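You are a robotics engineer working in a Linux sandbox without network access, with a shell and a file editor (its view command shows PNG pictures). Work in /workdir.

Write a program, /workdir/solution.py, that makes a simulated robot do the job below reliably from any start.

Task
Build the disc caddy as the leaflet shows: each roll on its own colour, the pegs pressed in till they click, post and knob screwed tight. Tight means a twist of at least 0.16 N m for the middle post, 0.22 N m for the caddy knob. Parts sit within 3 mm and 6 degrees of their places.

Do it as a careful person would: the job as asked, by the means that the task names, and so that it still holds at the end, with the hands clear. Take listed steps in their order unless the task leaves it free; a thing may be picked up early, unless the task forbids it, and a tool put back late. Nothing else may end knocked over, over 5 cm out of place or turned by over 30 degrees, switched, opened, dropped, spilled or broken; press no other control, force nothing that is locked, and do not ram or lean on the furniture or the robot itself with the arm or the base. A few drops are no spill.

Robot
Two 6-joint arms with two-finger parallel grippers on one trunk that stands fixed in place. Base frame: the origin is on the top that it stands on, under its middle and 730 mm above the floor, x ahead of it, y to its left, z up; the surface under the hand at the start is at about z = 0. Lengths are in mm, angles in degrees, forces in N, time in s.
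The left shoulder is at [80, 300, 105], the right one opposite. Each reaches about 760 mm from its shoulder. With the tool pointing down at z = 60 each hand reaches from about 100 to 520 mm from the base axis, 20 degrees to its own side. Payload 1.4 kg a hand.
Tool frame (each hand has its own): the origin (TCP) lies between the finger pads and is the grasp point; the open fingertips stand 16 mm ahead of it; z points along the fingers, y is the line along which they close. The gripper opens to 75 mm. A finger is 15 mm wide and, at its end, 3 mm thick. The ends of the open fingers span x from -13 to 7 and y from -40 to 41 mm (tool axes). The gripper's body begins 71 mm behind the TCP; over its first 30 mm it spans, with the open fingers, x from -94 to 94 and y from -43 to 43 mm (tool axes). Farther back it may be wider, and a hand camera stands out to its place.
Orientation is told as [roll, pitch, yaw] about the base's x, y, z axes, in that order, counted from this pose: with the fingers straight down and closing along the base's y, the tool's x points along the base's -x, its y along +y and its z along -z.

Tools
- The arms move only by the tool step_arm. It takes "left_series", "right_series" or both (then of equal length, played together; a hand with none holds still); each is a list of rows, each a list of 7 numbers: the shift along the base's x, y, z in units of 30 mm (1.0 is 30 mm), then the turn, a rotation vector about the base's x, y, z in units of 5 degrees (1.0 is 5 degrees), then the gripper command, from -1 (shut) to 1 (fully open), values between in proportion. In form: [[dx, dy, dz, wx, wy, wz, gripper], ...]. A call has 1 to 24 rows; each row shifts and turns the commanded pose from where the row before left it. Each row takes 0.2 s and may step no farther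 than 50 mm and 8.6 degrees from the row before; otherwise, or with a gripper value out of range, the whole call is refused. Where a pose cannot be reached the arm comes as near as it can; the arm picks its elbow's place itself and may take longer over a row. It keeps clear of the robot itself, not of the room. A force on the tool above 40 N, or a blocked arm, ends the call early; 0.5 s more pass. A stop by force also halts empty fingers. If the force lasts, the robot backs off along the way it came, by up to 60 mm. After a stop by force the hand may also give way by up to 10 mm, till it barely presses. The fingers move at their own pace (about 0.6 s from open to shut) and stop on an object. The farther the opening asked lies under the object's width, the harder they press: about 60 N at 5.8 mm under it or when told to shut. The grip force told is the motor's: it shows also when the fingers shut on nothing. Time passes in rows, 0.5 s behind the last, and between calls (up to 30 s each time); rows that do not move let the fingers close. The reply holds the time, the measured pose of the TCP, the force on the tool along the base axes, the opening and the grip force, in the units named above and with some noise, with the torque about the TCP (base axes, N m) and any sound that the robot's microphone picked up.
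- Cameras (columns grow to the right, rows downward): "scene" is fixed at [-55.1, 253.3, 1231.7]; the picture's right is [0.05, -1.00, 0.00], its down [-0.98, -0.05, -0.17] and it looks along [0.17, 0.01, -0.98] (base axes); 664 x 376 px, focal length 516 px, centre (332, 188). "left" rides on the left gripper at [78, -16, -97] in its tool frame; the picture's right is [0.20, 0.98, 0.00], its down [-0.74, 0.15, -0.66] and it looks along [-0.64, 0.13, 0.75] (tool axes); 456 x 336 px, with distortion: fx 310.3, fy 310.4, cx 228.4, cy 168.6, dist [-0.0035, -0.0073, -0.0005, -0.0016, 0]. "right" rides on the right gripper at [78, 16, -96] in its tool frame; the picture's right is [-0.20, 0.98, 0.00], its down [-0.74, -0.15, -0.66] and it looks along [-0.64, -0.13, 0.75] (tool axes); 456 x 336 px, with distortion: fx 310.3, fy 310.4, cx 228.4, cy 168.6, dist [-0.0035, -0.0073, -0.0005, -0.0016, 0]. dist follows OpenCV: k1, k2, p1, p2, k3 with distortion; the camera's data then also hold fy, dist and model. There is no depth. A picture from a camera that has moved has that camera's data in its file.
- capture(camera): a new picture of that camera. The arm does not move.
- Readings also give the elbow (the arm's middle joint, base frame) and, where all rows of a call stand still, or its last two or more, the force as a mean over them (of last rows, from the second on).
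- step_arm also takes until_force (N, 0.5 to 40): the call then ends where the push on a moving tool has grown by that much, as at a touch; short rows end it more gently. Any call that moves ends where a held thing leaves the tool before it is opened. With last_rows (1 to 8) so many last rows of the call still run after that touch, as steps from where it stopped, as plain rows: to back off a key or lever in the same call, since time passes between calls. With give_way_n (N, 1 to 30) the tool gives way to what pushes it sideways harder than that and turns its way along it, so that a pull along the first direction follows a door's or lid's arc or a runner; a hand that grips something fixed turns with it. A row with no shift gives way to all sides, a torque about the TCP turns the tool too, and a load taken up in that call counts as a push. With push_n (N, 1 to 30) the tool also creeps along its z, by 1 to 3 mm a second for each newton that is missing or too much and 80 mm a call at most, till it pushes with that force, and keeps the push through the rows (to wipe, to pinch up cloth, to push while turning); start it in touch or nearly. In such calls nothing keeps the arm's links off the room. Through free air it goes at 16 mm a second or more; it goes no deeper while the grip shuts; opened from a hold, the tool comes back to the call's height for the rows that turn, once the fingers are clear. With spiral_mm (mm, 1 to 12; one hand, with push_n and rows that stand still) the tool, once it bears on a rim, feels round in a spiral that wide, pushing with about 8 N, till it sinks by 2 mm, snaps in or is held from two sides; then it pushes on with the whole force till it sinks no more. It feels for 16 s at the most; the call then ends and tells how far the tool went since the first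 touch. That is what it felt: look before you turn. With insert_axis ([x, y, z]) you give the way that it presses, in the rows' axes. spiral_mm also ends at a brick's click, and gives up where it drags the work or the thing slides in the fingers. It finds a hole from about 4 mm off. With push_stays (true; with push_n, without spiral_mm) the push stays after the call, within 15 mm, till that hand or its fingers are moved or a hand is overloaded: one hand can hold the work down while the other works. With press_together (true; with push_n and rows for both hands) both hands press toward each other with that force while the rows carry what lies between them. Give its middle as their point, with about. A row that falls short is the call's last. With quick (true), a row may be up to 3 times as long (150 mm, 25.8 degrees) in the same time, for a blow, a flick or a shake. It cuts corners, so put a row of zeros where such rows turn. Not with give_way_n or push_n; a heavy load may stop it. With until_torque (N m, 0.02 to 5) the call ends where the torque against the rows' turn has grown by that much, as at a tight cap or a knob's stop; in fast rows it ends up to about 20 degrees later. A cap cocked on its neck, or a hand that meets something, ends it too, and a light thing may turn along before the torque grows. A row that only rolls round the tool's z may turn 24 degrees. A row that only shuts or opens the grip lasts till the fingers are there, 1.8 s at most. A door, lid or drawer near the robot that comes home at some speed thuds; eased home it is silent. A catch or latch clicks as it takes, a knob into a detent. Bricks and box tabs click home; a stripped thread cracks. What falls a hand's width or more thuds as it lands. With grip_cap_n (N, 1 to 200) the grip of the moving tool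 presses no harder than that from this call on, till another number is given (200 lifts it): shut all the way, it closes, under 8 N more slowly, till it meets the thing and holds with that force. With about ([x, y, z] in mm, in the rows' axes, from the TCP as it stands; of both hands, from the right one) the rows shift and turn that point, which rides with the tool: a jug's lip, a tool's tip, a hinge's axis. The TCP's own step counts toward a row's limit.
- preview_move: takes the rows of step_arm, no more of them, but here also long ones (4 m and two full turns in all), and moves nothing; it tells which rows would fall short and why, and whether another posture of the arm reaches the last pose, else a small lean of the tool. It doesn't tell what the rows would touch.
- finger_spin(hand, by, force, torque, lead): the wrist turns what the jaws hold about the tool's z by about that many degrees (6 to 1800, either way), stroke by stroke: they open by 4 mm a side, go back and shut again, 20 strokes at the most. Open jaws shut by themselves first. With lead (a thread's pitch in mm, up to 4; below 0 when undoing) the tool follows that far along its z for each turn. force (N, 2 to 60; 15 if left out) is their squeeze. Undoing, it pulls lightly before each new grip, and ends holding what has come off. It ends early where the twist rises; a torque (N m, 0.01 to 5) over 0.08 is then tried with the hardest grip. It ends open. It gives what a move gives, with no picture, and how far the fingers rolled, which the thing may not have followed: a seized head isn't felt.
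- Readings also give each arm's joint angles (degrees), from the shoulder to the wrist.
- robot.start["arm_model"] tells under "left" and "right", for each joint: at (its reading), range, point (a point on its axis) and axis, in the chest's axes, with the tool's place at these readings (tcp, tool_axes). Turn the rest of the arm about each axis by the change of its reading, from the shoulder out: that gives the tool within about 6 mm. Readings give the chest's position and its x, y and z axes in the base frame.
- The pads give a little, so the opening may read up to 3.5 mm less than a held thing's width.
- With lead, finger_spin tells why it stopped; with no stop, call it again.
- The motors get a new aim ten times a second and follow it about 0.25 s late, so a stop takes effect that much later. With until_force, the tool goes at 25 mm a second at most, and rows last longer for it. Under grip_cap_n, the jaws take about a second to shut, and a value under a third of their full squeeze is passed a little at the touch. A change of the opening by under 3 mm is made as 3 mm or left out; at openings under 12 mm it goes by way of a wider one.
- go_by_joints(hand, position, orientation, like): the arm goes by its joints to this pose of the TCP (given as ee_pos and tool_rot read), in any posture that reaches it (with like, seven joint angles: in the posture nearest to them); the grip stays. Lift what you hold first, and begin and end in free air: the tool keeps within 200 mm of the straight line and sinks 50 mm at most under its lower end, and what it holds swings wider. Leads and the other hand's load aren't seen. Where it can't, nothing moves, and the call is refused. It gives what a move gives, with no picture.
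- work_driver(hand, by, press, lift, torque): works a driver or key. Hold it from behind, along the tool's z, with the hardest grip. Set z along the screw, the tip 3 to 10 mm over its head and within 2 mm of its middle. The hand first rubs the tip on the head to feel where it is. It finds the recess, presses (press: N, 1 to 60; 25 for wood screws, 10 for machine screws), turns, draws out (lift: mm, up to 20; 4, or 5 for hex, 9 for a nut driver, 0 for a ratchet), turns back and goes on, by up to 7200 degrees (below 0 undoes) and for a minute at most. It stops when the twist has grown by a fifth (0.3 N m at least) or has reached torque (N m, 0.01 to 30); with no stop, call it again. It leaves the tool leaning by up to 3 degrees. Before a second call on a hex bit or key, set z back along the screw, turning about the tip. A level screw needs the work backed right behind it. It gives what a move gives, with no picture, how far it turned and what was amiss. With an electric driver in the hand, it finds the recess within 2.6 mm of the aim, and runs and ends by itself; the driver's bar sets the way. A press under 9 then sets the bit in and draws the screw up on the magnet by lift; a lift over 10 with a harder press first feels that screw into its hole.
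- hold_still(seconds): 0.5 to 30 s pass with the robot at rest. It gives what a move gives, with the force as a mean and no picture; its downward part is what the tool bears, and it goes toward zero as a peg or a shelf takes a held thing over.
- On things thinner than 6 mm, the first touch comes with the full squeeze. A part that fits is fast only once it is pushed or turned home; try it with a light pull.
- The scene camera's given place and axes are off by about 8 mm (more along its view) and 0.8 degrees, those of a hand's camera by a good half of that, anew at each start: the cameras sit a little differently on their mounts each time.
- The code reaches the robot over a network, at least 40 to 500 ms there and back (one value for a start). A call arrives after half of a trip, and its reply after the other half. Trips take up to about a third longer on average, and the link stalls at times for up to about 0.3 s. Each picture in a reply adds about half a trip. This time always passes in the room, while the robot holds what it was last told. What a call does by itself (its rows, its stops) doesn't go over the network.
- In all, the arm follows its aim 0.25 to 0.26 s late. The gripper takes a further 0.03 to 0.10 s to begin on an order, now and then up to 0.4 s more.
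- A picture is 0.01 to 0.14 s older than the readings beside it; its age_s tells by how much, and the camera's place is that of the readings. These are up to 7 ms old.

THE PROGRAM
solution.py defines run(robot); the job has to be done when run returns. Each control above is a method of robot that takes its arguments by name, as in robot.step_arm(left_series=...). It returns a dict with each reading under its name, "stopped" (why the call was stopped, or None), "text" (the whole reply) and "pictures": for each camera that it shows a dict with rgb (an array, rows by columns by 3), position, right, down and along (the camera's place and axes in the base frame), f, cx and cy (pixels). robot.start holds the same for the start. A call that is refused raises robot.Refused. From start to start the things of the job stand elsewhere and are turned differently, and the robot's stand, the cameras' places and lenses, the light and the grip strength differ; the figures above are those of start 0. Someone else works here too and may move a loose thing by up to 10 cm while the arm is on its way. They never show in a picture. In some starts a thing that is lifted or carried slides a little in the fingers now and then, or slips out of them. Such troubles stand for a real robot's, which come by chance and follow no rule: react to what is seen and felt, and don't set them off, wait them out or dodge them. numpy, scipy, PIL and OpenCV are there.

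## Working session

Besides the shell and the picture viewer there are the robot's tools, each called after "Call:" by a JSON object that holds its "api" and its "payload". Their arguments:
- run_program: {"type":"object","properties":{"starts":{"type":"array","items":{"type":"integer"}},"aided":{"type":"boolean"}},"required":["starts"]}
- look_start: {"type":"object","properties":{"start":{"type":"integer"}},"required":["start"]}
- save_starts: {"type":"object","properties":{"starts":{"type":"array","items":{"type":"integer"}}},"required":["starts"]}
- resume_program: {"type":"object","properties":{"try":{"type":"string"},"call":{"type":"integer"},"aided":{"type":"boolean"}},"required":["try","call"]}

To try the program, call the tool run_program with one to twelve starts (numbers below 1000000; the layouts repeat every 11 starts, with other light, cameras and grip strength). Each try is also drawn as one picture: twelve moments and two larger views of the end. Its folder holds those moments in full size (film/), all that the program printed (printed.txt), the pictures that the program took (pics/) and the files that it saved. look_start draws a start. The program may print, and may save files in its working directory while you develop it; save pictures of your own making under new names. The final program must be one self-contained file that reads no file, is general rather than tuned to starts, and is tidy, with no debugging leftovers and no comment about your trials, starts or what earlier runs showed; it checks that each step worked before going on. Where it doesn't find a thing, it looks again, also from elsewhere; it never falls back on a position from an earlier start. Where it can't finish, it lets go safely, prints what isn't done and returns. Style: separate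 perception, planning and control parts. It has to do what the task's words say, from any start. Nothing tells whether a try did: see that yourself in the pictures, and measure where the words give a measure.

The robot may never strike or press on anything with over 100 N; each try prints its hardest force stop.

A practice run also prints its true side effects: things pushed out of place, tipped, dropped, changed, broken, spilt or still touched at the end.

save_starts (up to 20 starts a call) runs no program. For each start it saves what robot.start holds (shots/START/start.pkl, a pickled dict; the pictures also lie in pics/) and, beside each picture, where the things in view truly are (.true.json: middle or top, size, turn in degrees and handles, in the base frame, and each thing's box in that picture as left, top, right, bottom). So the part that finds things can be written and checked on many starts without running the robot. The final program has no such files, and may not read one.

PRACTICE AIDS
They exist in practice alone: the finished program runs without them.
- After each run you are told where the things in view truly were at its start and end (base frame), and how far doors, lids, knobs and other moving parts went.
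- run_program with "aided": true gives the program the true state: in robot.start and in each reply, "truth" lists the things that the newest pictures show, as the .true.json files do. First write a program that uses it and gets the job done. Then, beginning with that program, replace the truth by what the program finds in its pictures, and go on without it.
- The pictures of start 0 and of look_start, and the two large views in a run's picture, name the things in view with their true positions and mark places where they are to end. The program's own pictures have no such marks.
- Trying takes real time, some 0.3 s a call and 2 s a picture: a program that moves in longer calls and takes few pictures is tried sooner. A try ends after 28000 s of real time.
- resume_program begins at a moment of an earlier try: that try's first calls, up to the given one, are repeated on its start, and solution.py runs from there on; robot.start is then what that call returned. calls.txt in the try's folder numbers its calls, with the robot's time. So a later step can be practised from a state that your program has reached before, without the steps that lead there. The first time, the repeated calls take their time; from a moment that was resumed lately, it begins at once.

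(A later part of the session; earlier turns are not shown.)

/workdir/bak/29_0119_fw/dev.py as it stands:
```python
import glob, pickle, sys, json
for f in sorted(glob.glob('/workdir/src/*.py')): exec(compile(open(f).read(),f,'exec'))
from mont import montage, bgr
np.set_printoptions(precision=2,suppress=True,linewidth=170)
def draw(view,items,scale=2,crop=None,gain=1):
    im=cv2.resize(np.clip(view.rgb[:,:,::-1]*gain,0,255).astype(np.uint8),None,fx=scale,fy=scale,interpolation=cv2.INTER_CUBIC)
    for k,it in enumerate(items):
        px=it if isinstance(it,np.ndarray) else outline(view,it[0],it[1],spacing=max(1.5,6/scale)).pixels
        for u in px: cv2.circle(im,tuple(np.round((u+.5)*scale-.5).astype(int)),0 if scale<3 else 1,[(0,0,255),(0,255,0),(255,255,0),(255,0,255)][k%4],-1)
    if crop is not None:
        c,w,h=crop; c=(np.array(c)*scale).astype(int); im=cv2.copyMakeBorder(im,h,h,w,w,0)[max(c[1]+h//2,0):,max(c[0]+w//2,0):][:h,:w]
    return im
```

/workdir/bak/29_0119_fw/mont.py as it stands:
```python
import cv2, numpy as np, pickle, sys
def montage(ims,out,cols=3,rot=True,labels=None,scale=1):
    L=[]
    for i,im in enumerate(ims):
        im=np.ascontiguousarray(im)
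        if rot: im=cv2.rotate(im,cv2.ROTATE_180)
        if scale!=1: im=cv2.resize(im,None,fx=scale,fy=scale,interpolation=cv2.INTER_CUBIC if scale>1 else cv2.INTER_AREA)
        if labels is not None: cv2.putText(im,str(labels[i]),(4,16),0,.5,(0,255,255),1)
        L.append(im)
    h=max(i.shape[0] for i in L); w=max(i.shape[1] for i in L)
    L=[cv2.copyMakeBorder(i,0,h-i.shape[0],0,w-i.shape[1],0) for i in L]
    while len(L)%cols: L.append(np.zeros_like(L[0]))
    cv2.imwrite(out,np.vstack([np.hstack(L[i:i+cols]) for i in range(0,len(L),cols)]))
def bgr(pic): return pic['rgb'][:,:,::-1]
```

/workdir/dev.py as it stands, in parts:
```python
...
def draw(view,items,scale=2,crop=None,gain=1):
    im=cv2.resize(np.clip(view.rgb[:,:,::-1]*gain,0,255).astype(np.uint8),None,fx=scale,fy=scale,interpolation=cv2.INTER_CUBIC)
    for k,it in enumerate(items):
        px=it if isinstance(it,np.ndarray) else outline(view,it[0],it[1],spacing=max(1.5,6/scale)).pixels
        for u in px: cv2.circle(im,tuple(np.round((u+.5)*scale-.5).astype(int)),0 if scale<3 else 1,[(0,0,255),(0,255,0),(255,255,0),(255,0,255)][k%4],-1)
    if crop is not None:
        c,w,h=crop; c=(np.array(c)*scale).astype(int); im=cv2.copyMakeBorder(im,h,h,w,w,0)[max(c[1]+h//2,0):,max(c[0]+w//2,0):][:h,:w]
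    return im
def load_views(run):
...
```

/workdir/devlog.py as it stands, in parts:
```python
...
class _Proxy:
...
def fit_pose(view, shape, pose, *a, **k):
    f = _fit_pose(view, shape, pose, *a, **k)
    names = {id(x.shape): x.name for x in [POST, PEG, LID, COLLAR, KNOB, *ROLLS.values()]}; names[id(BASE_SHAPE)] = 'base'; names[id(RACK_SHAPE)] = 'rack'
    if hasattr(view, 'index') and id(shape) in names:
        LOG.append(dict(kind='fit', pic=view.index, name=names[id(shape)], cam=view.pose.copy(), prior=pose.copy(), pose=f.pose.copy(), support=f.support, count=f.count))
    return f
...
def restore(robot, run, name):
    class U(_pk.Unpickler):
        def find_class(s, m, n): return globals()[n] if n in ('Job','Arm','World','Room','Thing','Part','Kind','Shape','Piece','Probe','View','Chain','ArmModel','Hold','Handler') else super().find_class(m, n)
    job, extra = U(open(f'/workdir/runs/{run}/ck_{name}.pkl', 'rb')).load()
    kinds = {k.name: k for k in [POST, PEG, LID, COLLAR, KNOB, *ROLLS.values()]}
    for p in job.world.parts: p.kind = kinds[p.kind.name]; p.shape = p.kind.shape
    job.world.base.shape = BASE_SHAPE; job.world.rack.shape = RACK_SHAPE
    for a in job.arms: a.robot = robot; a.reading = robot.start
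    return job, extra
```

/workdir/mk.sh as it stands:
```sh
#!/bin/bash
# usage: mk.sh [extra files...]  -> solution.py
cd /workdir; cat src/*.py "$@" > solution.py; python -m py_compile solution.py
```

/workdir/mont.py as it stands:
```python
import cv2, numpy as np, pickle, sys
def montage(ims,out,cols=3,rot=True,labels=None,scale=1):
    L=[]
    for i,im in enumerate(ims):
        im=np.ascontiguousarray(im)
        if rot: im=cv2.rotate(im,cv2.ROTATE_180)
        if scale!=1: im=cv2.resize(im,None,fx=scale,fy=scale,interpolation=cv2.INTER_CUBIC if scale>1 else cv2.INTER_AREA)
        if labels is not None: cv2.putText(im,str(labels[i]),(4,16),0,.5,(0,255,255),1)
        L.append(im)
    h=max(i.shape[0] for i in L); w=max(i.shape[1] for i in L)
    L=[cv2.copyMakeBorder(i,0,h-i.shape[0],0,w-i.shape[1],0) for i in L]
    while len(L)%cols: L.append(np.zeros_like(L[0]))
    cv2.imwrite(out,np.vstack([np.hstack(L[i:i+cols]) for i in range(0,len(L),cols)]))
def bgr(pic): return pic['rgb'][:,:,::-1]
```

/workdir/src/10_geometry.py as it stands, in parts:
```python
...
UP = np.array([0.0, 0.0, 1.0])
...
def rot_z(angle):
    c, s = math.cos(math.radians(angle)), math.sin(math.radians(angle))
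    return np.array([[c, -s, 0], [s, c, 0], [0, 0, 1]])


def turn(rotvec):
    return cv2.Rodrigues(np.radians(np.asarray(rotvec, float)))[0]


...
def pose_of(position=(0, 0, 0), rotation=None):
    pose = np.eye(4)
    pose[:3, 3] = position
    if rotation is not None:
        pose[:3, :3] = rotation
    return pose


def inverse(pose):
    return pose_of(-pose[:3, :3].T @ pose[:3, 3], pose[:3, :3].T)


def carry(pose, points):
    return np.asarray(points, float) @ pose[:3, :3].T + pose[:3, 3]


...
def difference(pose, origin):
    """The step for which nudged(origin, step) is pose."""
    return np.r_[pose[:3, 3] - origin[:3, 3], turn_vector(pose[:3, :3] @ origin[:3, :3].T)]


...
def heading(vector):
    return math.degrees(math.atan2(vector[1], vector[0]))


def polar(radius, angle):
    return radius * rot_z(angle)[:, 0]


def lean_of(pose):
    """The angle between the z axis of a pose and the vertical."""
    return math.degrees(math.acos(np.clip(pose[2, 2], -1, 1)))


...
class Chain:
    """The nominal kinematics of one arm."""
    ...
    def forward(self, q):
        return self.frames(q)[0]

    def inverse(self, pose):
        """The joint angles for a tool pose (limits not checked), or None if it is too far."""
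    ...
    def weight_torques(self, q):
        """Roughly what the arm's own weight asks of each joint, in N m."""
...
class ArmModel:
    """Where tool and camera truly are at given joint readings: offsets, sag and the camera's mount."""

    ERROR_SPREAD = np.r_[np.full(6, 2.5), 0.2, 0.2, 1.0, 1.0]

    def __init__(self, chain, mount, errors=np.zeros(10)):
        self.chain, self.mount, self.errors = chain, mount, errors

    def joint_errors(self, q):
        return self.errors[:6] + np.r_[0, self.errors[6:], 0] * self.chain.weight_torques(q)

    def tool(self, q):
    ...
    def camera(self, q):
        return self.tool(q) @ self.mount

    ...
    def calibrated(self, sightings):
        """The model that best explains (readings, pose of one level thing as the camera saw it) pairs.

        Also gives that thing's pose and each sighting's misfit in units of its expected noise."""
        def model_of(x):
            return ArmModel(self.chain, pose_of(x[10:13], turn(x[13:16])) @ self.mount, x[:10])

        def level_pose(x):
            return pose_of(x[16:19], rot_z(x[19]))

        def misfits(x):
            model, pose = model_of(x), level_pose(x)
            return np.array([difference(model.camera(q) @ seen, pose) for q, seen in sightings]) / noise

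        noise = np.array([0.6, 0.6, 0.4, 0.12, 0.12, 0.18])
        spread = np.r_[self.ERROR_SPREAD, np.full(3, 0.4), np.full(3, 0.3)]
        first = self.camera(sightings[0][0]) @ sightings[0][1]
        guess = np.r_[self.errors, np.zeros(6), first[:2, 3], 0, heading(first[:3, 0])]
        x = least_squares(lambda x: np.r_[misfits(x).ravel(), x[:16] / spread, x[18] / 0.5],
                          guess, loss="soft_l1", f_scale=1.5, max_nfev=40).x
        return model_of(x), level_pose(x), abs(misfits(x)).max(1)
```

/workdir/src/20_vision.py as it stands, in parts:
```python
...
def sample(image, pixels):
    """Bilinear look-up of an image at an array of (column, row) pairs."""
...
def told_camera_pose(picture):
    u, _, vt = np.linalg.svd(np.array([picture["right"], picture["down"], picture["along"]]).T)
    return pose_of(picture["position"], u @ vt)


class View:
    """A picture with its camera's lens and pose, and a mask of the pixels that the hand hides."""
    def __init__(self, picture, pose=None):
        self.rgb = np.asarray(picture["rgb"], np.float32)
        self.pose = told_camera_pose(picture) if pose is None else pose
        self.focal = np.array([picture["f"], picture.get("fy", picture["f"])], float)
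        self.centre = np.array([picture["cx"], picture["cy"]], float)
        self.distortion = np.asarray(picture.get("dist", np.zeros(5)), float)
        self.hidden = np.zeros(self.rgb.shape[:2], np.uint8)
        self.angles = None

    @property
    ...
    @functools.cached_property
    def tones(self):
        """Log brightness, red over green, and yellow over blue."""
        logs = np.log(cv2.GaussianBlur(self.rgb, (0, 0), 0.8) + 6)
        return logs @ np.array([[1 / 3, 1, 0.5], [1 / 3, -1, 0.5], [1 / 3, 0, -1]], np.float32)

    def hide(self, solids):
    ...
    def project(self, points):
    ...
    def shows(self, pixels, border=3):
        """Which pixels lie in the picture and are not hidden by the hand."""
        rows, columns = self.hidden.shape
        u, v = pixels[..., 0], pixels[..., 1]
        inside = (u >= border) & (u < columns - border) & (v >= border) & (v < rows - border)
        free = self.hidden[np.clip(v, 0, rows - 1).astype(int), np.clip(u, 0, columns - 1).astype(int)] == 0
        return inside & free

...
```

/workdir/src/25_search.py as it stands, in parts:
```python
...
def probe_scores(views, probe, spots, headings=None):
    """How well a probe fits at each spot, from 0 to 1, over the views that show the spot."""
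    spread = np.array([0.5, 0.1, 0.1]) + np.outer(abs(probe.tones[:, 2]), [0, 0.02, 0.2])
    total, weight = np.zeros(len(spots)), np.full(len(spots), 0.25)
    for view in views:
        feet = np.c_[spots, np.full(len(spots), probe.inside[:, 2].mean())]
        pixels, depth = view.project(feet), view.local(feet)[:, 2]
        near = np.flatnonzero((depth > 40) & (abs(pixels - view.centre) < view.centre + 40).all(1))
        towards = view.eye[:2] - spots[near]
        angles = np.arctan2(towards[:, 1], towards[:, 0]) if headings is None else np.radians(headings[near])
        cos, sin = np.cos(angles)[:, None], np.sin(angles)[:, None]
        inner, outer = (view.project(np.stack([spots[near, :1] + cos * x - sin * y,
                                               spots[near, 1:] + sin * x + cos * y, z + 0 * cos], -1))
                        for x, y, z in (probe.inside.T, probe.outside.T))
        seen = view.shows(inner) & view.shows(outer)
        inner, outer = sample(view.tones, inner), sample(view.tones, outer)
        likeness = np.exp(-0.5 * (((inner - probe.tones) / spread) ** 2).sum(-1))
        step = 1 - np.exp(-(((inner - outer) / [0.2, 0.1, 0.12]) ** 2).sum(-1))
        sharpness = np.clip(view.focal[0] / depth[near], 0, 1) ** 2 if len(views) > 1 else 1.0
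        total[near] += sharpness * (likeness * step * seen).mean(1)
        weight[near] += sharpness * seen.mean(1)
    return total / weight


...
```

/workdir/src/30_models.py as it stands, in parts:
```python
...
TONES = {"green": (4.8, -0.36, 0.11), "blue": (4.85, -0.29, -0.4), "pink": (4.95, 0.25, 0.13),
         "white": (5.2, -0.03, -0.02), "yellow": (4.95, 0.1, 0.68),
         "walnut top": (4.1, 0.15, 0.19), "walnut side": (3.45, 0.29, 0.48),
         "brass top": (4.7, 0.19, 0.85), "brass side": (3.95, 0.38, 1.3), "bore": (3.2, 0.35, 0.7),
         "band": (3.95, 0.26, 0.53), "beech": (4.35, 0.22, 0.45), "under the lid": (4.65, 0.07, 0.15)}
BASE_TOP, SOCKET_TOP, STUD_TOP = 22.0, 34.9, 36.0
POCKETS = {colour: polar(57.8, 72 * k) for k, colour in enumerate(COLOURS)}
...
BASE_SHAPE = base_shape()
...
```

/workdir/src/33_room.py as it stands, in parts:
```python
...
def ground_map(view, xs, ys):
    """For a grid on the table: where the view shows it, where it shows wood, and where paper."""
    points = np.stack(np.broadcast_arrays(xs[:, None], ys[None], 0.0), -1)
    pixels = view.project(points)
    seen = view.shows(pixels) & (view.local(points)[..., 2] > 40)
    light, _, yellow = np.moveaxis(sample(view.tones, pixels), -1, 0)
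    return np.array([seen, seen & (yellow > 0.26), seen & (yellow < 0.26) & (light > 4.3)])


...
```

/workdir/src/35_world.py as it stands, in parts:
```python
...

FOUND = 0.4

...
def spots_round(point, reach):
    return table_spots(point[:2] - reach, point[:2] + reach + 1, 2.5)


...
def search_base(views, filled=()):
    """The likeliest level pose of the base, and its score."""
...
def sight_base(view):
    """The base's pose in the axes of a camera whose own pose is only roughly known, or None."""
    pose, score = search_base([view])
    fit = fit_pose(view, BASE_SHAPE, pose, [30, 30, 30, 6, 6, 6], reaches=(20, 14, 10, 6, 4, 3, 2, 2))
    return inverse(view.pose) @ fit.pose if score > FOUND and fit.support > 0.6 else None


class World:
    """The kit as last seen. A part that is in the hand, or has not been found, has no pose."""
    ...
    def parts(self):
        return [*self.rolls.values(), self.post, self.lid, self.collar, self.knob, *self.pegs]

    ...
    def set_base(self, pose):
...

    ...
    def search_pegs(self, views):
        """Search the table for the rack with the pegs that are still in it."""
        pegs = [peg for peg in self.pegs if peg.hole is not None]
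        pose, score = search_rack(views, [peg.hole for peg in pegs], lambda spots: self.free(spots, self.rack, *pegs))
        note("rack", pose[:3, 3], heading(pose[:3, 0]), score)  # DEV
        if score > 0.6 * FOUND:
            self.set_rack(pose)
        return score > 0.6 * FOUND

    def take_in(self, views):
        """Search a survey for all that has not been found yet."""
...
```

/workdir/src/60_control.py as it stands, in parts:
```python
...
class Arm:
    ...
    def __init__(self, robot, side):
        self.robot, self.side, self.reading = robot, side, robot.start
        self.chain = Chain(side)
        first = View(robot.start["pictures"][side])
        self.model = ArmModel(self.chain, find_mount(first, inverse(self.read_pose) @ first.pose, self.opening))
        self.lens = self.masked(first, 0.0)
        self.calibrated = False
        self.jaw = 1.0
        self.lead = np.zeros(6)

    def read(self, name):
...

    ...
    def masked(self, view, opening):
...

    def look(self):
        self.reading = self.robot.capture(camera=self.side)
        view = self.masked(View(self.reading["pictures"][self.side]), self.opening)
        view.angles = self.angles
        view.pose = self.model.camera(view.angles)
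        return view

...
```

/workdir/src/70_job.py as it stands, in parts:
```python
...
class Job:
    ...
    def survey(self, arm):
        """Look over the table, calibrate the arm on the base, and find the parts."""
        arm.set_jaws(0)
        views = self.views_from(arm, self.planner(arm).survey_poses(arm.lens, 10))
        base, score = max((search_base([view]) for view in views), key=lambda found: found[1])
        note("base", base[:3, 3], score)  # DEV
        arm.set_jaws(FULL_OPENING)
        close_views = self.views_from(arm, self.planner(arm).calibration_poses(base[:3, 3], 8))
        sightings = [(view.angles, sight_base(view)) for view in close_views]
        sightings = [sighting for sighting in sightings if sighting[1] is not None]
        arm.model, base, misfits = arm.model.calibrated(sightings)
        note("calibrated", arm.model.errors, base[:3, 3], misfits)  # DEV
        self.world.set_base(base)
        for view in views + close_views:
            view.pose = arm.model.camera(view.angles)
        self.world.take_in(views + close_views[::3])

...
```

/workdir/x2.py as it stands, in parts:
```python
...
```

Call:
{"api": "run_program", "payload": {"starts": [1]}}

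```text
start 1: the program ran to its end; ended at 12 s after 6 calls; force stops 0; side effects: none; picture: runs/008_start1/film.png
truly, at the start (base frame, mm): caddy base middle [271.0, 271.0, 18.0], turned -95.0 degrees; disc roll middle [274.0, -3.0, 24.0], turned 86.0 degrees; disc roll middle [100.0, 146.0, 24.0], turned 88.0 degrees; disc roll middle [259.0, 116.0, 24.0], turned 91.0 degrees; disc roll middle [122.0, 42.0, 24.0], turned 100.0 degrees; disc roll middle [364.0, 59.0, 24.0], turned 64.0 degrees; caddy lid middle [434.0, 539.0, 13.0], turned 82.0 degrees; brass collar middle [376.0, -11.0, 8.0], turned 64.0 degrees; guide peg middle [171.0, 600.0, 48.0], turned 96.0 degrees; guide peg middle [175.0, 561.0, 48.0], turned 96.0 degrees; guide peg middle [179.0, 521.0, 48.0], turned 96.0 degrees; guide peg middle [183.0, 481.0, 48.0], turned 96.0 degrees; guide peg middle [187.0, 441.0, 48.0], turned 96.0 degrees; guide peg middle [219.0, 605.0, 48.0], turned 96.0 degrees; guide peg middle [223.0, 565.0, 48.0], turned 96.0 degrees; guide peg middle [227.0, 526.0, 48.0], turned 96.0 degrees
truly, at the end (base frame, mm): caddy base middle [271.0, 271.0, 18.0], turned -95.0 degrees; disc roll middle [274.0, -3.0, 24.0], turned 86.0 degrees; disc roll middle [100.0, 146.0, 24.0], turned 88.0 degrees; disc roll middle [259.0, 116.0, 24.0], turned 91.0 degrees; disc roll middle [122.0, 42.0, 24.0], turned 100.0 degrees; disc roll middle [364.0, 59.0, 24.0], turned 64.0 degrees; caddy lid middle [434.0, 539.0, 13.0], turned 82.0 degrees; brass collar middle [376.0, -11.0, 8.0], turned 64.0 degrees; guide peg middle [171.0, 600.0, 48.0], turned 96.0 degrees; guide peg middle [175.0, 561.0, 48.0], turned 96.0 degrees; guide peg middle [179.0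, 521.0, 48.0], turned 96.0 degrees; guide peg middle [187.0, 441.0, 48.0], turned 96.0 degrees; guide peg middle [219.0, 605.0, 48.0], turned 96.0 degrees; guide peg middle [223.0, 565.0, 48.0], turned 96.0 degrees; guide peg middle [227.0, 526.0, 48.0], turned 96.0 degrees; guide peg middle [231.0, 486.0, 48.0], turned 96.0 degrees
ile "solution.py", line 1288, in views_from
    views.append(arm.look())
                 ~~~~~~~~^^
  File "solution.py", line 1409, in _logged_look
    v = _look(self); v.index = _Proxy.pics
  File "solution.py", line 1201, in look
    view = self.masked(View(self.reading["pictures"][self.side]), self.opening)
                                                                  ^^^^^^^^^^^^
  File "solution.py", line 1192, in opening
    return float(self.read("opening"))
                 ~~~~~~~~~^^^^^^^^^^^
  File "solution.py", line 1175, in read
    return np.array(self.reading[f"{self.side}_{name}"], float)
                    ~~~~~~~~~~~~^^^^^^^^^^^^^^^^^^^^^^^
KeyError: 'left_opening'
```

```bash
cd /workdir && python - <<'E'
s=open('src/60_control.py').read()
s=s.replace('''        self.reading = self.robot.capture(camera=self.side)
        view = self.masked(View(self.reading["pictures"][self.side]), self.opening)
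''','''        view = self.masked(View(self.robot.capture(camera=self.side)["pictures"][self.side]), self.opening)
''')
open('src/60_control.py','w').write(s)
E
./mk.sh x2.py devlog.py; wc -l src/*
```

```text
   14 src/00_head.py
  220 src/10_geometry.py
  231 src/20_vision.py
   87 src/25_search.py
  159 src/30_models.py
   55 src/33_room.py
  190 src/35_world.py
  194 src/50_planning.py
  113 src/60_control.py
  102 src/70_job.py
 1365 total
```

Call:
{"api": "run_program", "payload": {"starts": [1]}}

```text
start 1: the program ran to its end; ended at 78 s after 50 calls; force stops 0; side effects: none; picture: runs/009_start1/film.png
truly, at the start (base frame, mm): caddy base middle [271.0, 271.0, 18.0], turned -95.0 degrees; disc roll middle [274.0, -3.0, 24.0], turned 86.0 degrees; disc roll middle [100.0, 146.0, 24.0], turned 88.0 degrees; disc roll middle [259.0, 116.0, 24.0], turned 91.0 degrees; disc roll middle [122.0, 42.0, 24.0], turned 100.0 degrees; disc roll middle [364.0, 59.0, 24.0], turned 64.0 degrees; caddy lid middle [434.0, 539.0, 13.0], turned 82.0 degrees; brass collar middle [376.0, -11.0, 8.0], turned 64.0 degrees; guide peg middle [171.0, 600.0, 48.0], turned 96.0 degrees; guide peg middle [175.0, 561.0, 48.0], turned 96.0 degrees; guide peg middle [179.0, 521.0, 48.0], turned 96.0 degrees; guide peg middle [183.0, 481.0, 48.0], turned 96.0 degrees; guide peg middle [187.0, 441.0, 48.0], turned 96.0 degrees; guide peg middle [219.0, 605.0, 48.0], turned 96.0 degrees; guide peg middle [223.0, 565.0, 48.0], turned 96.0 degrees; guide peg middle [227.0, 526.0, 48.0], turned 96.0 degrees
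truly, at the end (base frame, mm): caddy base middle [271.0, 271.0, 18.0], turned -95.0 degrees; disc roll middle [274.0, -3.0, 24.0], turned 86.0 degrees; disc roll middle [100.0, 146.0, 24.0], turned 88.0 degrees; disc roll middle [259.0, 116.0, 24.0], turned 91.0 degrees; disc roll middle [122.0, 42.0, 24.0], turned 100.0 degrees; disc roll middle [364.0, 59.0, 24.0], turned 64.0 degrees; caddy lid middle [434.0, 539.0, 13.0], turned 82.0 degrees; brass collar middle [376.0, -11.0, 8.0], turned 64.0 degrees; guide peg middle [171.0, 600.0, 48.0], turned 96.0 degrees; guide peg middle [175.0, 561.0, 48.0], turned 96.0 degrees; guide peg middle [179.0, 521.0, 48.0], turned 96.0 degrees; guide peg middle [183.0, 481.0, 48.0], turned 96.0 degrees; guide peg middle [187.0, 441.0, 48.0], turned 96.0 degrees; guide peg middle [219.0, 605.0, 48.0], turned 96.0 degrees; guide peg middle [223.0, 565.0, 48.0], turned 96.0 degrees; guide peg middle [227.0, 526.0, 48.0], turned 96.0 degrees
Traceback (most recent call last):
  File "solution.py", line 1422, in run
    try: _run(_Proxy(robot))
         ~~~~^^^^^^^^^^^^^^^
  File "solution.py", line 1368, in run
    job.park(R); job.survey(L); checkpoint(job,'survey')
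                                ~~~~~~~~~~^^^^^^^^^^^^^^
  File "solution.py", line 1430, in checkpoint
    _pk.dump((job, extra), open(f'ck_{name}.pkl', 'wb'))
    ~~~~~~~~^^^^^^^^^^^^^^^^^^^^^^^^^^^^^^^^^^^^^^^^^^^^
_pickle.PicklingError: Can't pickle <class '<run_path>.Job'>: import of module '<run_path>' failed
```

```bash
cd /workdir && cut -c1-220 runs/009_start1/notes.txt
```

```text
[26 p10 t44] base [280. 270.   0.] 0.5258805101185231
[50 p18 t77] calibrated [-0.04 -0.68 -0.7  -1.4   0.56 -1.15  0.06  0.17 -0.16 -0.35] [276.49 273.85   0.03] [2.29 0.53 1.5  1.71 0.64 1.4 ]
[50 p18 t77] search green roll [(130.0, 40.0, 0.53), (370.0, 62.0, 0.11)]
[50 p18 t77] search blue roll [(370.0, 62.0, 0.6), (360.0, 32.0, 0.18)]
[50 p18 t77] search pink roll [(282.0, -2.0, 0.43), (435.0, 545.0, 0.13)]
[50 p18 t77] search white roll [(108.0, 145.0, 0.48), (488.0, 172.0, 0.16)]
[50 p18 t77] search yellow roll [(265.0, 118.0, 0.72), (235.0, 120.0, 0.27)]
[50 p18 t77] search post [(382.0, -88.0, 0.42), (252.0, -70.0, 0.24)]
[50 p18 t77] search lid [(440.0, 548.0, 0.44), (490.0, 175.0, 0.34)]
[50 p18 t77] search collar [(382.0, -8.0, 0.33), (398.0, -98.0, 0.24)]
[50 p18 t77] search knob [(255.0, -72.0, 0.46), (500.0, 165.0, 0.34)]
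[50 p18 t77] rack [206.25 528.75   0.  ] 96.00000000000001 0.3363080322742462
[50 p18 t77] Traceback (most recent call last):
  File "solution.py", line 1422, in run
    try: _run(_Proxy(robot))
         ~~~~^^^^^^^^^^^^^^^
  File "solution.py", line 1368, in run
    job.park(R); job.survey(L); checkpoint(job,'survey')
                                ~~~~~~~~~~^^^^^^^^^^^^^^
  File "solution.py", line 1430, in checkpoint
    _pk.dump((job, extra), open(f'ck_{name}.pkl', 'wb'))
    ~~~~~~~~^^^^^^^^^^^^^^^^^^^^^^^^^^^^^^^^^^^^^^^^^^^^
_pickle.PicklingError: Can't pickle <class '<run_path>.Job'>: import of module '<run_path>' failed

[50 p18 t77] real 59.67652225494385 cpu 21.465231343
```

```bash
cd /workdir && python - <<'E'
s=open('devlog.py').read()
s=s.replace("    _pk.dump((job, extra), open(f'ck_{name}.pkl', 'wb'))\n","""    class P(_pk.Pickler):
        def persistent_id(s, o): return o.__name__ if isinstance(o, type) and globals().get(o.__name__) is o and o.__module__ == Job.__module__ else None
    with open(f'ck_{name}.pkl', 'wb') as f: P(f).dump((job, extra))
""")
a=s.index("        def find_class"); b=s.index("    job, extra = U(")
s=s[:a]+"        def persistent_load(s, n): return globals()[n]\n"+s[b:]
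open('devlog.py','w').write(s)
E
cat >> dev.py <<'E'
def note(*a): print(*a)
E
cat > t15.py <<'E'
exec(open('/workdir/dev.py').read())
start,LOG,V=load_views(sys.argv[1]); V=list(V.values())
for v in V[10:18]:
    p,s=search_base([v]); 
    f=fit_pose(v,BASE_SHAPE,p,[30,30,30,6,6,6],reaches=(20,14,10,6,4,3,2,2))
    print(round(s,2),p[:3,3],f.pose[:3,3],round(lean_of(f.pose),1),round(f.support,2),f.count)
montage([draw(v,[],1) for v in V[:18]],'tmp/a.png',cols=5,scale=.65,labels=range(18))
E
python t15.py 009_start1
```

```text
0.54 [270. 270.   0.] [272.74 268.45   0.  ] 1.7 0.78 324
0.52 [265. 275.   0.] [266.61 273.78  -1.44] 1.7 0.89 554
0.5 [260. 270.   0.] [267.35 265.87  -4.7 ] 2.7 0.77 445
0.52 [255. 270.   0.] [262.19 270.47  -5.05] 2.6 0.83 483
0.54 [255. 270.   0.] [262.13 275.13  -7.07] 2.6 0.82 488
0.46 [265. 265.   0.] [264.48 268.18  -1.32] 2.4 0.86 566
0.36 [255. 280.   0.] [259.55 280.94  -9.57] 3.1 0.74 354
0.39 [265. 270.   0.] [264.87 276.73  -3.5 ] 1.9 0.8 511
```

View /workdir/tmp/a.png

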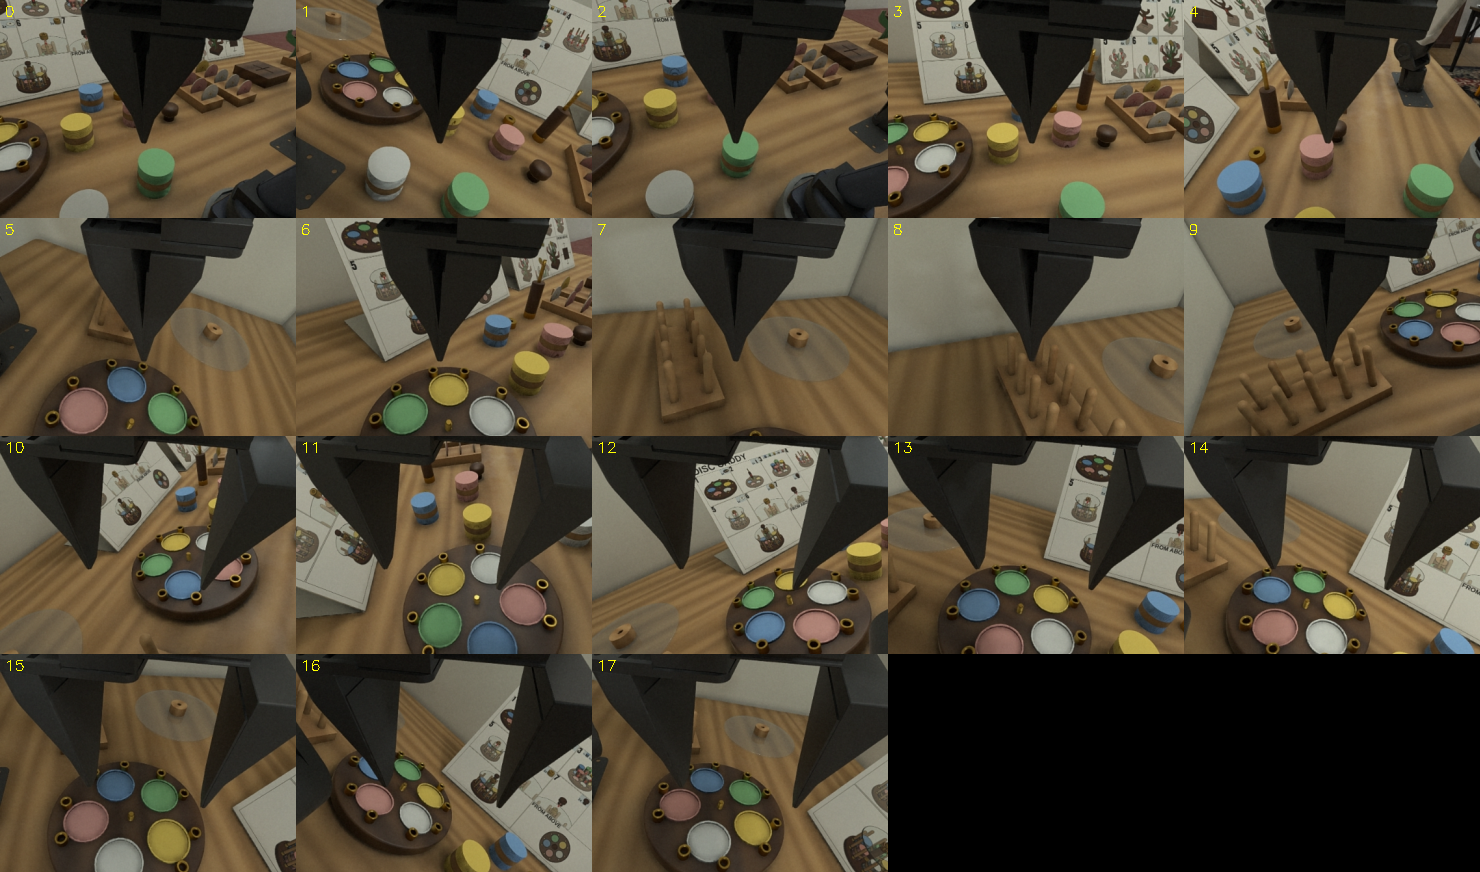

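```bash
cd /workdir && cat > t16.py <<'E'
exec(open('/workdir/dev.py').read())
for run in ('007_start6','009_start1'):
    start,LOG,V=load_views(run); V=list(V.values())
    for v in V[10:18]:
        p,s=search_base([v]); f=fit_pose(v,BASE_SHAPE,p,[30,30,30,6,6,6],reaches=(20,14,10,6,4,3,2,2))
        D=[]
        for c,ctr in POCKETS.items():
            px=v.project(carry(f.pose,[ctr+polar(12,a)+23*UP for a in range(0,360,45)])); ok=v.shows(px)
            D.append(np.median(sample(v.tones,px)[ok],0)-TONES[c] if ok.sum()>3 else np.full(3,np.nan))
        print(np.nanmedian(D,0),np.array(D)[:,0])
    print(np.array(D))
E
python t16.py
```

```text
[ 0.12 -0.02 -0.05] [0.16 0.07 0.1   nan 0.15]
[ 0.14 -0.02 -0.05] [0.13 0.    nan 0.15 0.15]
[ 0.11 -0.01 -0.05] [ 0.15 -0.17 -0.01  0.11  0.13]
[ 0.02 -0.02 -0.04] [ 0.09 -0.05 -0.12  0.02  0.09]
[ 0.09 -0.02 -0.04] [ 0.1  -0.12 -0.03  0.09  0.15]
[ 0.05 -0.01 -0.04] [ 0.09 -0.07 -0.01  0.05  0.07]
[ 0.02 -0.01 -0.04] [ 0.06 -0.06   nan -0.02  0.05]
[ 0.   -0.01 -0.03] [ 0.09 -0.07 -0.11  0.    0.12]
[[ 0.09  0.01 -0.02]
 [-0.07 -0.01 -0.03]
 [-0.11  0.01 -0.01]
 [ 0.   -0.03 -0.05]
 [ 0.12 -0.01 -0.06]]
[-0.01  0.02  0.1 ] [-0.01 -0.01   nan   nan -0.04]
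[-0.13  0.01  0.09] [-0.15 -0.24 -0.13 -0.07 -0.13]
[0.03 0.01 0.09] [ 0.04  0.02  0.03  0.03 -0.01]
[-0.07  0.02  0.1 ] [-0.04 -0.21 -0.15 -0.06 -0.07]
[0.05 0.02 0.1 ] [ 0.09 -0.02 -0.08  0.05  0.05]
[-0.22  0.01  0.1 ] [-0.23 -0.35 -0.22 -0.19 -0.19]
[-0.1   0.02  0.1 ] [-0.08   nan -0.1  -0.1  -0.12]
[-0.21  0.02  0.11] [-0.19 -0.28 -0.32 -0.21 -0.15]
[[-0.19  0.03  0.13]
 [-0.28  0.02  0.1 ]
 [-0.32  0.06  0.15]
 [-0.21  0.01  0.08]
 [-0.15  0.02  0.11]]
```

```bash
cd /workdir && python - <<'E'
s=open('src/20_vision.py').read()
s=s.replace("        self.angles = None\n","        self.angles, self.cast = None, np.zeros(3)\n")
s=s.replace('''    def tones(self):
        """Log brightness, red over green, and yellow over blue."""
        logs = np.log(cv2.GaussianBlur(self.rgb, (0, 0), 0.8) + 6)
        return logs @ np.array([[1 / 3, 1, 0.5], [1 / 3, -1, 0.5], [1 / 3, 0, -1]], np.float32)
''','''    def tone_image(self):
        logs = np.log(cv2.GaussianBlur(self.rgb, (0, 0), 0.8) + 6)
        return logs @ np.array([[1 / 3, 1, 0.5], [1 / 3, -1, 0.5], [1 / 3, 0, -1]], np.float32)

    def tones(self, pixels):
        """Log brightness, red over green, and yellow over blue, without the camera's cast."""
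        return sample(self.tone_image, pixels) - self.cast
''')
open('src/20_vision.py','w').write(s)
s=open('src/25_search.py').read()
s=s.replace("sample(view.tones, inner), sample(view.tones, outer)","view.tones(inner), view.tones(outer)")
open('src/25_search.py','w').write(s)
s=open('src/33_room.py').read()
s=s.replace("sample(view.tones, pixels)","view.tones(pixels)")
open('src/33_room.py','w').write(s)
s=open('src/35_world.py').read()
s=s.replace("if score > FOUND and fit.support > 0.6 else None\n","""if score > 0.2 and fit.support > 0.6 else None


def find_cast(views, base):
    \"\"\"The camera's colour cast, from the empty pockets.\"\"\"
    casts = []
    for view, (colour, centre) in itertools.product(views, POCKETS.items()):
        pixels = view.project(carry(base, [centre + polar(12, angle) + BASE_TOP * UP for angle in range(0, 360, 45)]))
        casts += list(view.tones(pixels[view.shows(pixels)]) - TONES[colour])
    return np.median(casts, axis=0)
""")
open('src/35_world.py','w').write(s)
s=open('src/60_control.py').read()
s=s.replace("        view.angles = self.angles\n","        view.angles, view.cast = self.angles, self.cast\n").replace("        self.jaw = 1.0\n","        self.cast = np.zeros(3)\n        self.jaw = 1.0\n")
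open('src/60_control.py','w').write(s)
s=open('src/70_job.py').read()
s=s.replace("""        self.world.take_in(""","""        arm.cast = find_cast(close_views, base)
        for view in views + close_views:
            view.cast = arm.cast
        self.world.take_in(""")
open('src/70_job.py','w').write(s)
E
cat > t17.py <<'E'
exec(open('/workdir/dev.py').read())
def offline(run):
    start,LOG,V=load_views(run); V=list(V.values())[:18]; model=ArmModel(Chain('left'),V[0].e['mount'])
    S=[(v.angles,sight_base(v)) for v in V[10:]]; S=[s for s in S if s[1] is not None]
    model,base,mis=model.calibrated(S); print(len(S),mis)
    for v in V: v.pose=model.camera(v.angles)
    c=find_cast(V[10:],base); print(c)
    for v in V: v.cast=c
    w=World(View(start['pictures']['scene'])); w.set_base(base); return w,V,model
if __name__=='__main__':
  for run in sys.argv[1:]:
    w,V,model=offline(run); w.take_in(V[:10]+V[10::3])
    for p in w.parts[5:9]:
        if p.pose is not None: print(p.kind.name,np.array([probe_scores([v],p.kind.probe,spots_round(p.position,3)).max() for v in V]))
E
python t17.py 007_start6 009_start1
```

```text
8 [2.28 2.66 2.05 1.72 1.41 0.86 2.65 1.82]
[ 0.07 -0.01 -0.04]
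search green roll [(192.0, 48.0, 0.67), (165.0, 32.0, 0.13)]
search blue roll [(375.0, 135.0, 0.77), (345.0, 142.0, 0.15)]
search pink roll [(272.0, 38.0, 0.71), (198.0, -120.0, 0.17)]
search white roll [(158.0, 130.0, 0.64), (472.0, 318.0, 0.23)]
search yellow roll [(255.0, 142.0, 0.76), (202.0, -118.0, 0.29)]
search post [(355.0, -42.0, 0.6), (125.0, -30.0, 0.31)]
search lid [(388.0, 570.0, 0.69), (470.0, 322.0, 0.27)]
search collar [(352.0, 45.0, 0.57), (345.0, -58.0, 0.16)]
search knob [(132.0, -50.0, 0.59), (192.0, -120.0, 0.33)]
rack [141.25 586.25   0.  ] 104.0 0.4224364757537842
post [0.   0.   0.   0.   0.55 0.6  0.51 0.   0.   0.   0.4  0.42 0.61 0.   0.   0.   0.   0.  ]
lid [0.   0.6  0.65 0.   0.   0.   0.21 0.   0.61 0.   0.   0.   0.   0.35 0.61 0.4  0.6  0.5 ]
collar [0.   0.   0.   0.5  0.45 0.53 0.4  0.   0.   0.   0.44 0.47 0.5  0.   0.   0.   0.   0.  ]
knob [0.   0.   0.   0.   0.45 0.51 0.   0.   0.   0.   0.   0.   0.   0.   0.   0.   0.   0.  ]
8 [2.29 1.61 2.07 2.19 1.57 1.73 5.58 8.01]
[-0.1   0.02  0.1 ]
search green roll [(130.0, 40.0, 0.76), (108.0, 60.0, 0.12)]
search blue roll [(372.0, 62.0, 0.76), (360.0, 35.0, 0.2)]
search pink roll [(282.0, -2.0, 0.68), (270.0, -282.0, 0.18)]
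search white roll [(108.0, 145.0, 0.77), (490.0, 172.0, 0.25)]
search yellow roll [(268.0, 118.0, 0.84), (238.0, 120.0, 0.32)]
search post [(382.0, -85.0, 0.52), (395.0, -112.0, 0.26)]
search lid [(438.0, 548.0, 0.67), (55.0, 172.0, 0.31)]
search collar [(385.0, -8.0, 0.37), (398.0, -95.0, 0.24)]
search knob [(258.0, -72.0, 0.55), (282.0, -538.0, 0.31)]
rack [206.25 528.75   0.  ] 96.00000000000001 0.45721951127052307
post [0.   0.48 0.   0.42 0.53 0.   0.53 0.   0.   0.   0.56 0.45 0.   0.   0.   0.   0.   0.  ]
lid [0.   0.23 0.   0.   0.   0.63 0.   0.63 0.61 0.57 0.33 0.   0.57 0.46 0.44 0.66 0.18 0.56]
knob [0.45 0.5  0.   0.5  0.4  0.   0.47 0.   0.   0.   0.   0.23 0.   0.   0.   0.   0.   0.  ]
```

```bash
cd /workdir && cat > t18.py <<'E'
__name__='x'; exec(open('/workdir/t17.py').read())
for run in sys.argv[1:]:
    w,V,model=offline(run); print(model.errors)
    for v in V[10:]:
        f=fit_pose(v,BASE_SHAPE,w.base.pose,[30,30,30,6,6,6],reaches=(10,6,4,3,2,2))
        print(v.angles,difference(f.pose,w.base.pose),round(f.support,2))
E
python t18.py 009_start1
```

```text
8 [2.29 1.61 2.07 2.19 1.57 1.73 5.58 8.01]
[-0.1   0.02  0.1 ]
[-0.29 -0.62 -1.36 -1.23  0.57 -1.38  0.05  0.29 -0.54 -0.2 ]
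[ -41.14  -27.18  112.57   83.32   75.51 -109.69] [ 0.14  1.23  0.08  0.27  0.14 -0.15] 0.78
[  7.23 -15.44 105.04  82.99  91.43 -90.66] [-0.29  0.23  0.2  -0.04  0.19 -0.12] 0.89
[-31.88 -51.06 121.34  83.76  75.79 -68.95] [ 0.31 -0.03  0.01  0.09  0.04 -0.37] 0.77
[  9.8  -35.92 115.35  82.73  86.86  17.2 ] [ 0.71 -1.31  0.32  0.01 -0.24 -0.11] 0.83
[ 36.33 -42.99 118.34  82.79 102.44  57.65] [ 0.52 -0.94  0.01 -0.01 -0.07 -0.  ] 0.82
[  7.97 -15.83 105.51  83.71  88.77  75.21] [-0.71 -0.95  0.33  0.21  0.17  0.07] 0.86
[ 59.07 -58.56 124.45  84.1  106.29  81.52] [-3.34  0.28 -0.35  0.05  0.38  0.47] 0.74
[ 34.6  -20.53 107.69  84.33 104.75 102.72] [ 0.27  3.23  0.08 -0.06 -0.03  1.44] 0.8
```

```bash
cd /workdir && cat > t18.py <<'E'
__name__='x'; exec(open('/workdir/t17.py').read())
for run in sys.argv[1:]:
    start,LOG,V=load_views(run); ch=Chain('left')
    m0=None
    caps=[e for e in LOG if e['kind']=='capture']
    for v,c in zip(V.values(),caps):
        m=inverse(ch.forward(v.angles))@told_camera_pose(c['meta']['left'])
        if m0 is None: m0=m
        print(v.angles,difference(m,m0),c['meta']['left'].get('age_s'))
    print(caps[0]['r'])
E
python t18.py 009_start1 | tail -10
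```

```text
[-74.46 -28.89 112.94  83.46  76.31 -99.81] [-0.02 -0.01  0.24 -0.08 -0.   -0.01] 0.022
[ -41.14  -27.18  112.57   83.32   75.51 -109.69] [-0.99 -0.27  0.29  0.01  0.05  0.04] 0.02
[  7.23 -15.44 105.04  82.99  91.43 -90.66] [-1.67  0.29  0.34 -0.02 -0.09  0.08] 0.037
[-31.88 -51.06 121.34  83.76  75.79 -68.95] [ 0.13 -0.03 -0.19 -0.02 -0.01 -0.03] 0.024
[  9.8  -35.92 115.35  82.73  86.86  17.2 ] [ 0.82  0.63  0.25 -0.07  0.06  0.05] 0.043
[ 36.33 -42.99 118.34  82.79 102.44  57.65] [ 0.86  0.76 -0.08 -0.04 -0.06  0.03] 0.034
[  7.97 -15.83 105.51  83.71  88.77  75.21] [ 0.46  1.65  0.3  -0.09  0.03 -0.05] 0.042
[ 59.07 -58.56 124.45  84.1  106.29  81.52] [ 0.58  0.7   0.16 -0.15 -0.02 -0.02] 0.038
[ 34.6  -20.53 107.69  84.33 104.75 102.72] [ 0.82  2.05 -0.08 -0.15 -0.05  0.28] 0.033
{'stopped': None, 'text': 'taken', 'taken': ''}
```

```bash
cd /workdir && cat > t18.py <<'E'
__name__='x'; exec(open('/workdir/t17.py').read())
for run in sys.argv[1:]:
    w,V,model=offline(run); S=[]
    for v in V:
        f=fit_pose(v,BASE_SHAPE,w.base.pose,[30,30,30,6,6,6],reaches=(10,6,4,3,2,2))
        if f.support>.6 and f.count>250: S.append((v.angles,inverse(v.pose)@f.pose,v.index))
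    n=len(S); noise=np.array([0.5,0.5,0.4,0.12,0.12,0.15])
    def mis(x):
        m=ArmModel(model.chain,pose_of(x[10:13],turn(x[13:16]))@model.mount,x[:10]); b=pose_of(x[16:19],rot_z(x[19]))
        return np.array([difference(m.camera(q+d)@s,b) for (q,s,_),d in zip(S,x[20:].reshape(n,6))])
    sp=np.r_[ArmModel.ERROR_SPREAD,[.4]*3,[.3]*3]
    x=np.r_[model.errors,np.zeros(6),w.base.position,heading(w.base.pose[:3,0]),np.zeros(6*n)]
    x=least_squares(lambda x:np.r_[(mis(x)/noise).ravel(),x[:16]/sp,x[18]/.5,(x[20:].reshape(n,6)/[.1,.1,.1,.15,.2,.5]).ravel()],x).x
    print(x[:16])
    for (q,s,i),d,r in zip(S,x[20:].reshape(n,6),mis(x)): print(i,q.round(),d,r,model.chain.weight_torques(q)[3:])
E
python t18.py 009_start1 007_start6| cut -c1-170
```

```text
8 [2.29 1.61 2.07 2.19 1.57 1.73 5.58 8.01]
[-0.1   0.02  0.1 ]
[-0.   -0.65  0.45 -1.21  0.52 -1.64  0.1  -0.03 -0.81 -0.27 -0.29  0.14 -0.06  0.03  0.06 -0.04]
4 [ 75. -19. 105.  84. 101.  49.] [-0.04  0.12  0.08  0.19  0.47  0.06] [-0.04  0.17 -0.05 -0.22  0.09 -0.15] [ 0.18 -0.02 -0.  ]
6 [ 14. -29. 113.  84. 104.  99.] [ 0.01  0.01  0.03  0.01 -0.2  -0.05] [ 0.02 -0.07  0.1   0.09  0.    0.04] [ 0.37 -0.03 -0.03]
7 [  1. -18. 106.  83.  80. -48.] [-0.01 -0.02 -0.07 -0.03  0.15 -0.02] [-0.14 -0.05 -0.22 -0.04 -0.06 -0.01] [0.18 0.02 0.  ]
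10 [ -74.  -29.  113.   83.   76. -100.] [-0.02  0.09  0.08  0.21 -0.33  0.48] [ 0.44 -0.12 -0.07  0.18  0.21 -0.03] [0.36 0.03 0.03]
11 [ -41.  -27.  113.   83.   76. -110.] [-0.    0.    0.06  0.04 -0.18  0.22] [ 0.14  0.09  0.19  0.06  0.12 -0.04] [0.35 0.04 0.03]
12 [  7. -15. 105.  83.  91. -91.] [ 0.01 -0.06 -0.04 -0.12  0.01  0.18] [ 0.12  0.1   0.06 -0.03  0.13 -0.01] [ 0.2  -0.14  0.02]
13 [-32. -51. 121.  84.  76. -69.] [-0.01 -0.01 -0.01  0.07  0.01  0.41] [ 0.22  0.06 -0.07 -0.    0.03 -0.06] [0.65 0.04 0.04]
14 [ 10. -36. 115.  83.  87.  17.] [-0.04  0.03 -0.02  0.06  0.11  0.15] [-0.11 -0.28 -0.19  0.05 -0.11  0.02] [ 0.37  0.07 -0.02]
15 [ 36. -43. 118.  83. 102.  58.] [-0.02 -0.01 -0.02  0.08  0.07  0.05] [ 0.08 -0.17 -0.18  0.03 -0.05  0.01] [ 0.53 -0.03 -0.03]
16 [  8. -16. 106.  84.  89.  75.] [-0.06 -0.04 -0.05 -0.17  0.04 -0.04] [-0.13 -0.39  0.08  0.14  0.06  0.01] [ 0.15  0.13 -0.01]
17 [ 59. -59. 124.  84. 106.  82.] [-0.01 -0.04  0.05 -0.2   0.19 -0.47] [-1.06 -0.23  0.49  0.15 -0.05  0.11] [ 0.78 -0.05 -0.06]
18 [ 35. -21. 108.  84. 105. 103.] [ 0.2  -0.06 -0.09 -0.15 -0.32 -1.04] [ 0.47  0.91 -0.13 -0.18  0.16  0.12] [ 0.26 -0.04 -0.02]
8 [2.28 2.66 2.05 1.72 1.41 0.86 2.65 1.82]
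[ 0.07 -0.01 -0.04]
[ 0.   -0.83 -0.1  -0.82 -1.34  1.97  0.09  0.08 -0.3   0.6  -0.1  -0.04 -0.07 -0.02  0.04 -0.01]
4 [ 10. -12. 101.  79.  90.  -0.] [-0.01 -0.07 -0.08  0.14 -0.01 -0.36] [ 0.1  -0.21 -0.52  0.09 -0.04  0.03] [ 0.21  0.   -0.  ]
8 [ 24. -26. 112.  83.  87.  84.] [-0.    0.06  0.09 -0.05  0.35  0.02] [-0.05  0.18  0.41 -0.21  0.09 -0.06] [ 0.27  0.15 -0.02]
9 [-16. -26. 113.  83.  87.  84.] [ 0.04  0.02 -0.02  0.03 -0.21 -0.  ] [-0.19  0.26 -0.16 -0.02 -0.09  0.02] [ 0.27  0.15 -0.02]
11 [ -35.  -32.  115.   83.   76. -107.] [-0.03  0.02  0.01 -0.01 -0.07  0.41] [ 0.03 -0.2   0.05  0.1   0.04 -0.  ] [0.4  0.04 0.04]
12 [ -18.  -23.  111.   84.   92. -105.] [ 0.    0.01  0.04 -0.08 -0.16  0.25] [ 0.01  0.04  0.29  0.05  0.09 -0.01] [ 0.27 -0.14  0.02]
13 [ -2. -28. 114.  83.  93. -74.] [0.03 0.01 0.   0.05 0.05 0.09] [ 0.01  0.34 -0.07 -0.13 -0.04 -0.04] [ 0.28 -0.15  0.03]
14 [ -4. -39. 117.  83.  84.  31.] [-0.01 -0.07 -0.11  0.    0.06  0.13] [ 0.21 -0.04 -0.37 -0.    0.02 -0.02] [ 0.39  0.12 -0.03]
15 [ -4. -28. 113.  84.  87.  59.] [-0.02  0.03  0.01 -0.06 -0.09  0.07] [-0.17 -0.19  0.09  0.1  -0.02  0.02] [ 0.23  0.14 -0.02]
16 [  4. -26. 113.  83.  87.  97.] [-0.03  0.02  0.02 -0.08  0.01  0.06] [-0.17 -0.2   0.18  0.06 -0.01 -0.  ] [ 0.29  0.15 -0.02]
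17 [ 39. -40. 119.  83. 105. 102.] [ 0.01 -0.04  0.   -0.01  0.14 -0.4 ] [ 0.15 -0.12  0.09  0.    0.12  0.05] [ 0.51 -0.04 -0.04]
18 [ 19. -29. 114.  83. 104. 113.] [ 0.02  0.02  0.02  0.05 -0.08 -0.19] [ 0.07  0.15  0.01 -0.04 -0.01  0.01] [ 0.38 -0.04 -0.04]
```

```bash
cd /workdir && python - <<'E'
s=open('src/10_geometry.py').read()
s=s.replace('''offsets, sag and the camera's mount."""''','''offsets, sag, play and the camera's mount."""''')
s=s.replace("np.r_[np.full(6, 2.5), 0.2, 0.2, 1.0, 1.0]","np.r_[np.full(6, 2.5), 0.2, 0.2, 1.0, 1.0, 0.2, 0.5]").replace("errors=np.zeros(10)","errors=np.zeros(12)")
s=s.replace("        return self.errors[:6] + np.r_[0, self.errors[6:], 0] * self.chain.weight_torques(q)\n","""        torques = self.chain.weight_torques(q)
        sag, play = self.errors[6:10] * torques[1:5], self.errors[10:] * np.tanh(torques[4:] / 0.04)
        return self.errors[:6] + np.r_[0, sag, 0] + np.r_[np.zeros(4), play]
""")
s=s.replace("pose_of(x[10:13], turn(x[13:16])) @ self.mount, x[:10])","pose_of(x[12:15], turn(x[15:18])) @ self.mount, x[:12])").replace("pose_of(x[16:19], rot_z(x[19]))","pose_of(x[18:21], rot_z(x[21]))").replace("x[:16] / spread, x[18] / 0.5","x[:18] / spread, x[20] / 0.5")
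s=s.replace("[0.6, 0.6, 0.4, 0.12, 0.12, 0.18]","[0.7, 0.7, 0.4, 0.14, 0.14, 0.25]")
open('src/10_geometry.py','w').write(s)
E
cat > t18.py <<'E'
__name__='x'; exec(open('/workdir/t17.py').read())
for run in sys.argv[1:]:
    w,V,model=offline(run); print(model.errors,w.base.position)
E
python t18.py 009_start1 007_start6| cut -c1-170; sed -i 's/^FOUND = 0.4/FOUND = 0.3/; s/0.6 \* FOUND/0.8 * FOUND/' src/35_world.py; ./mk.sh x2.py devlog.py
```

```text
8 [2.04 1.37 0.55 2.02 1.25 1.33 3.74 4.68]
[-0.09  0.02  0.1 ]
[-0.19 -0.82 -0.9  -1.25  0.58 -1.42  0.08  0.22 -0.5   0.46 -0.05  0.49] [276.08 275.02   0.  ]
8 [1.15 2.05 2.14 1.61 1.26 0.64 1.53 0.97]
[ 0.07 -0.01 -0.04]
[ 0.01 -1.05 -0.05 -0.84 -1.45  1.83  0.24  0.07  0.04  0.5   0.01  0.37] [251.39 307.77   0.  ]
```

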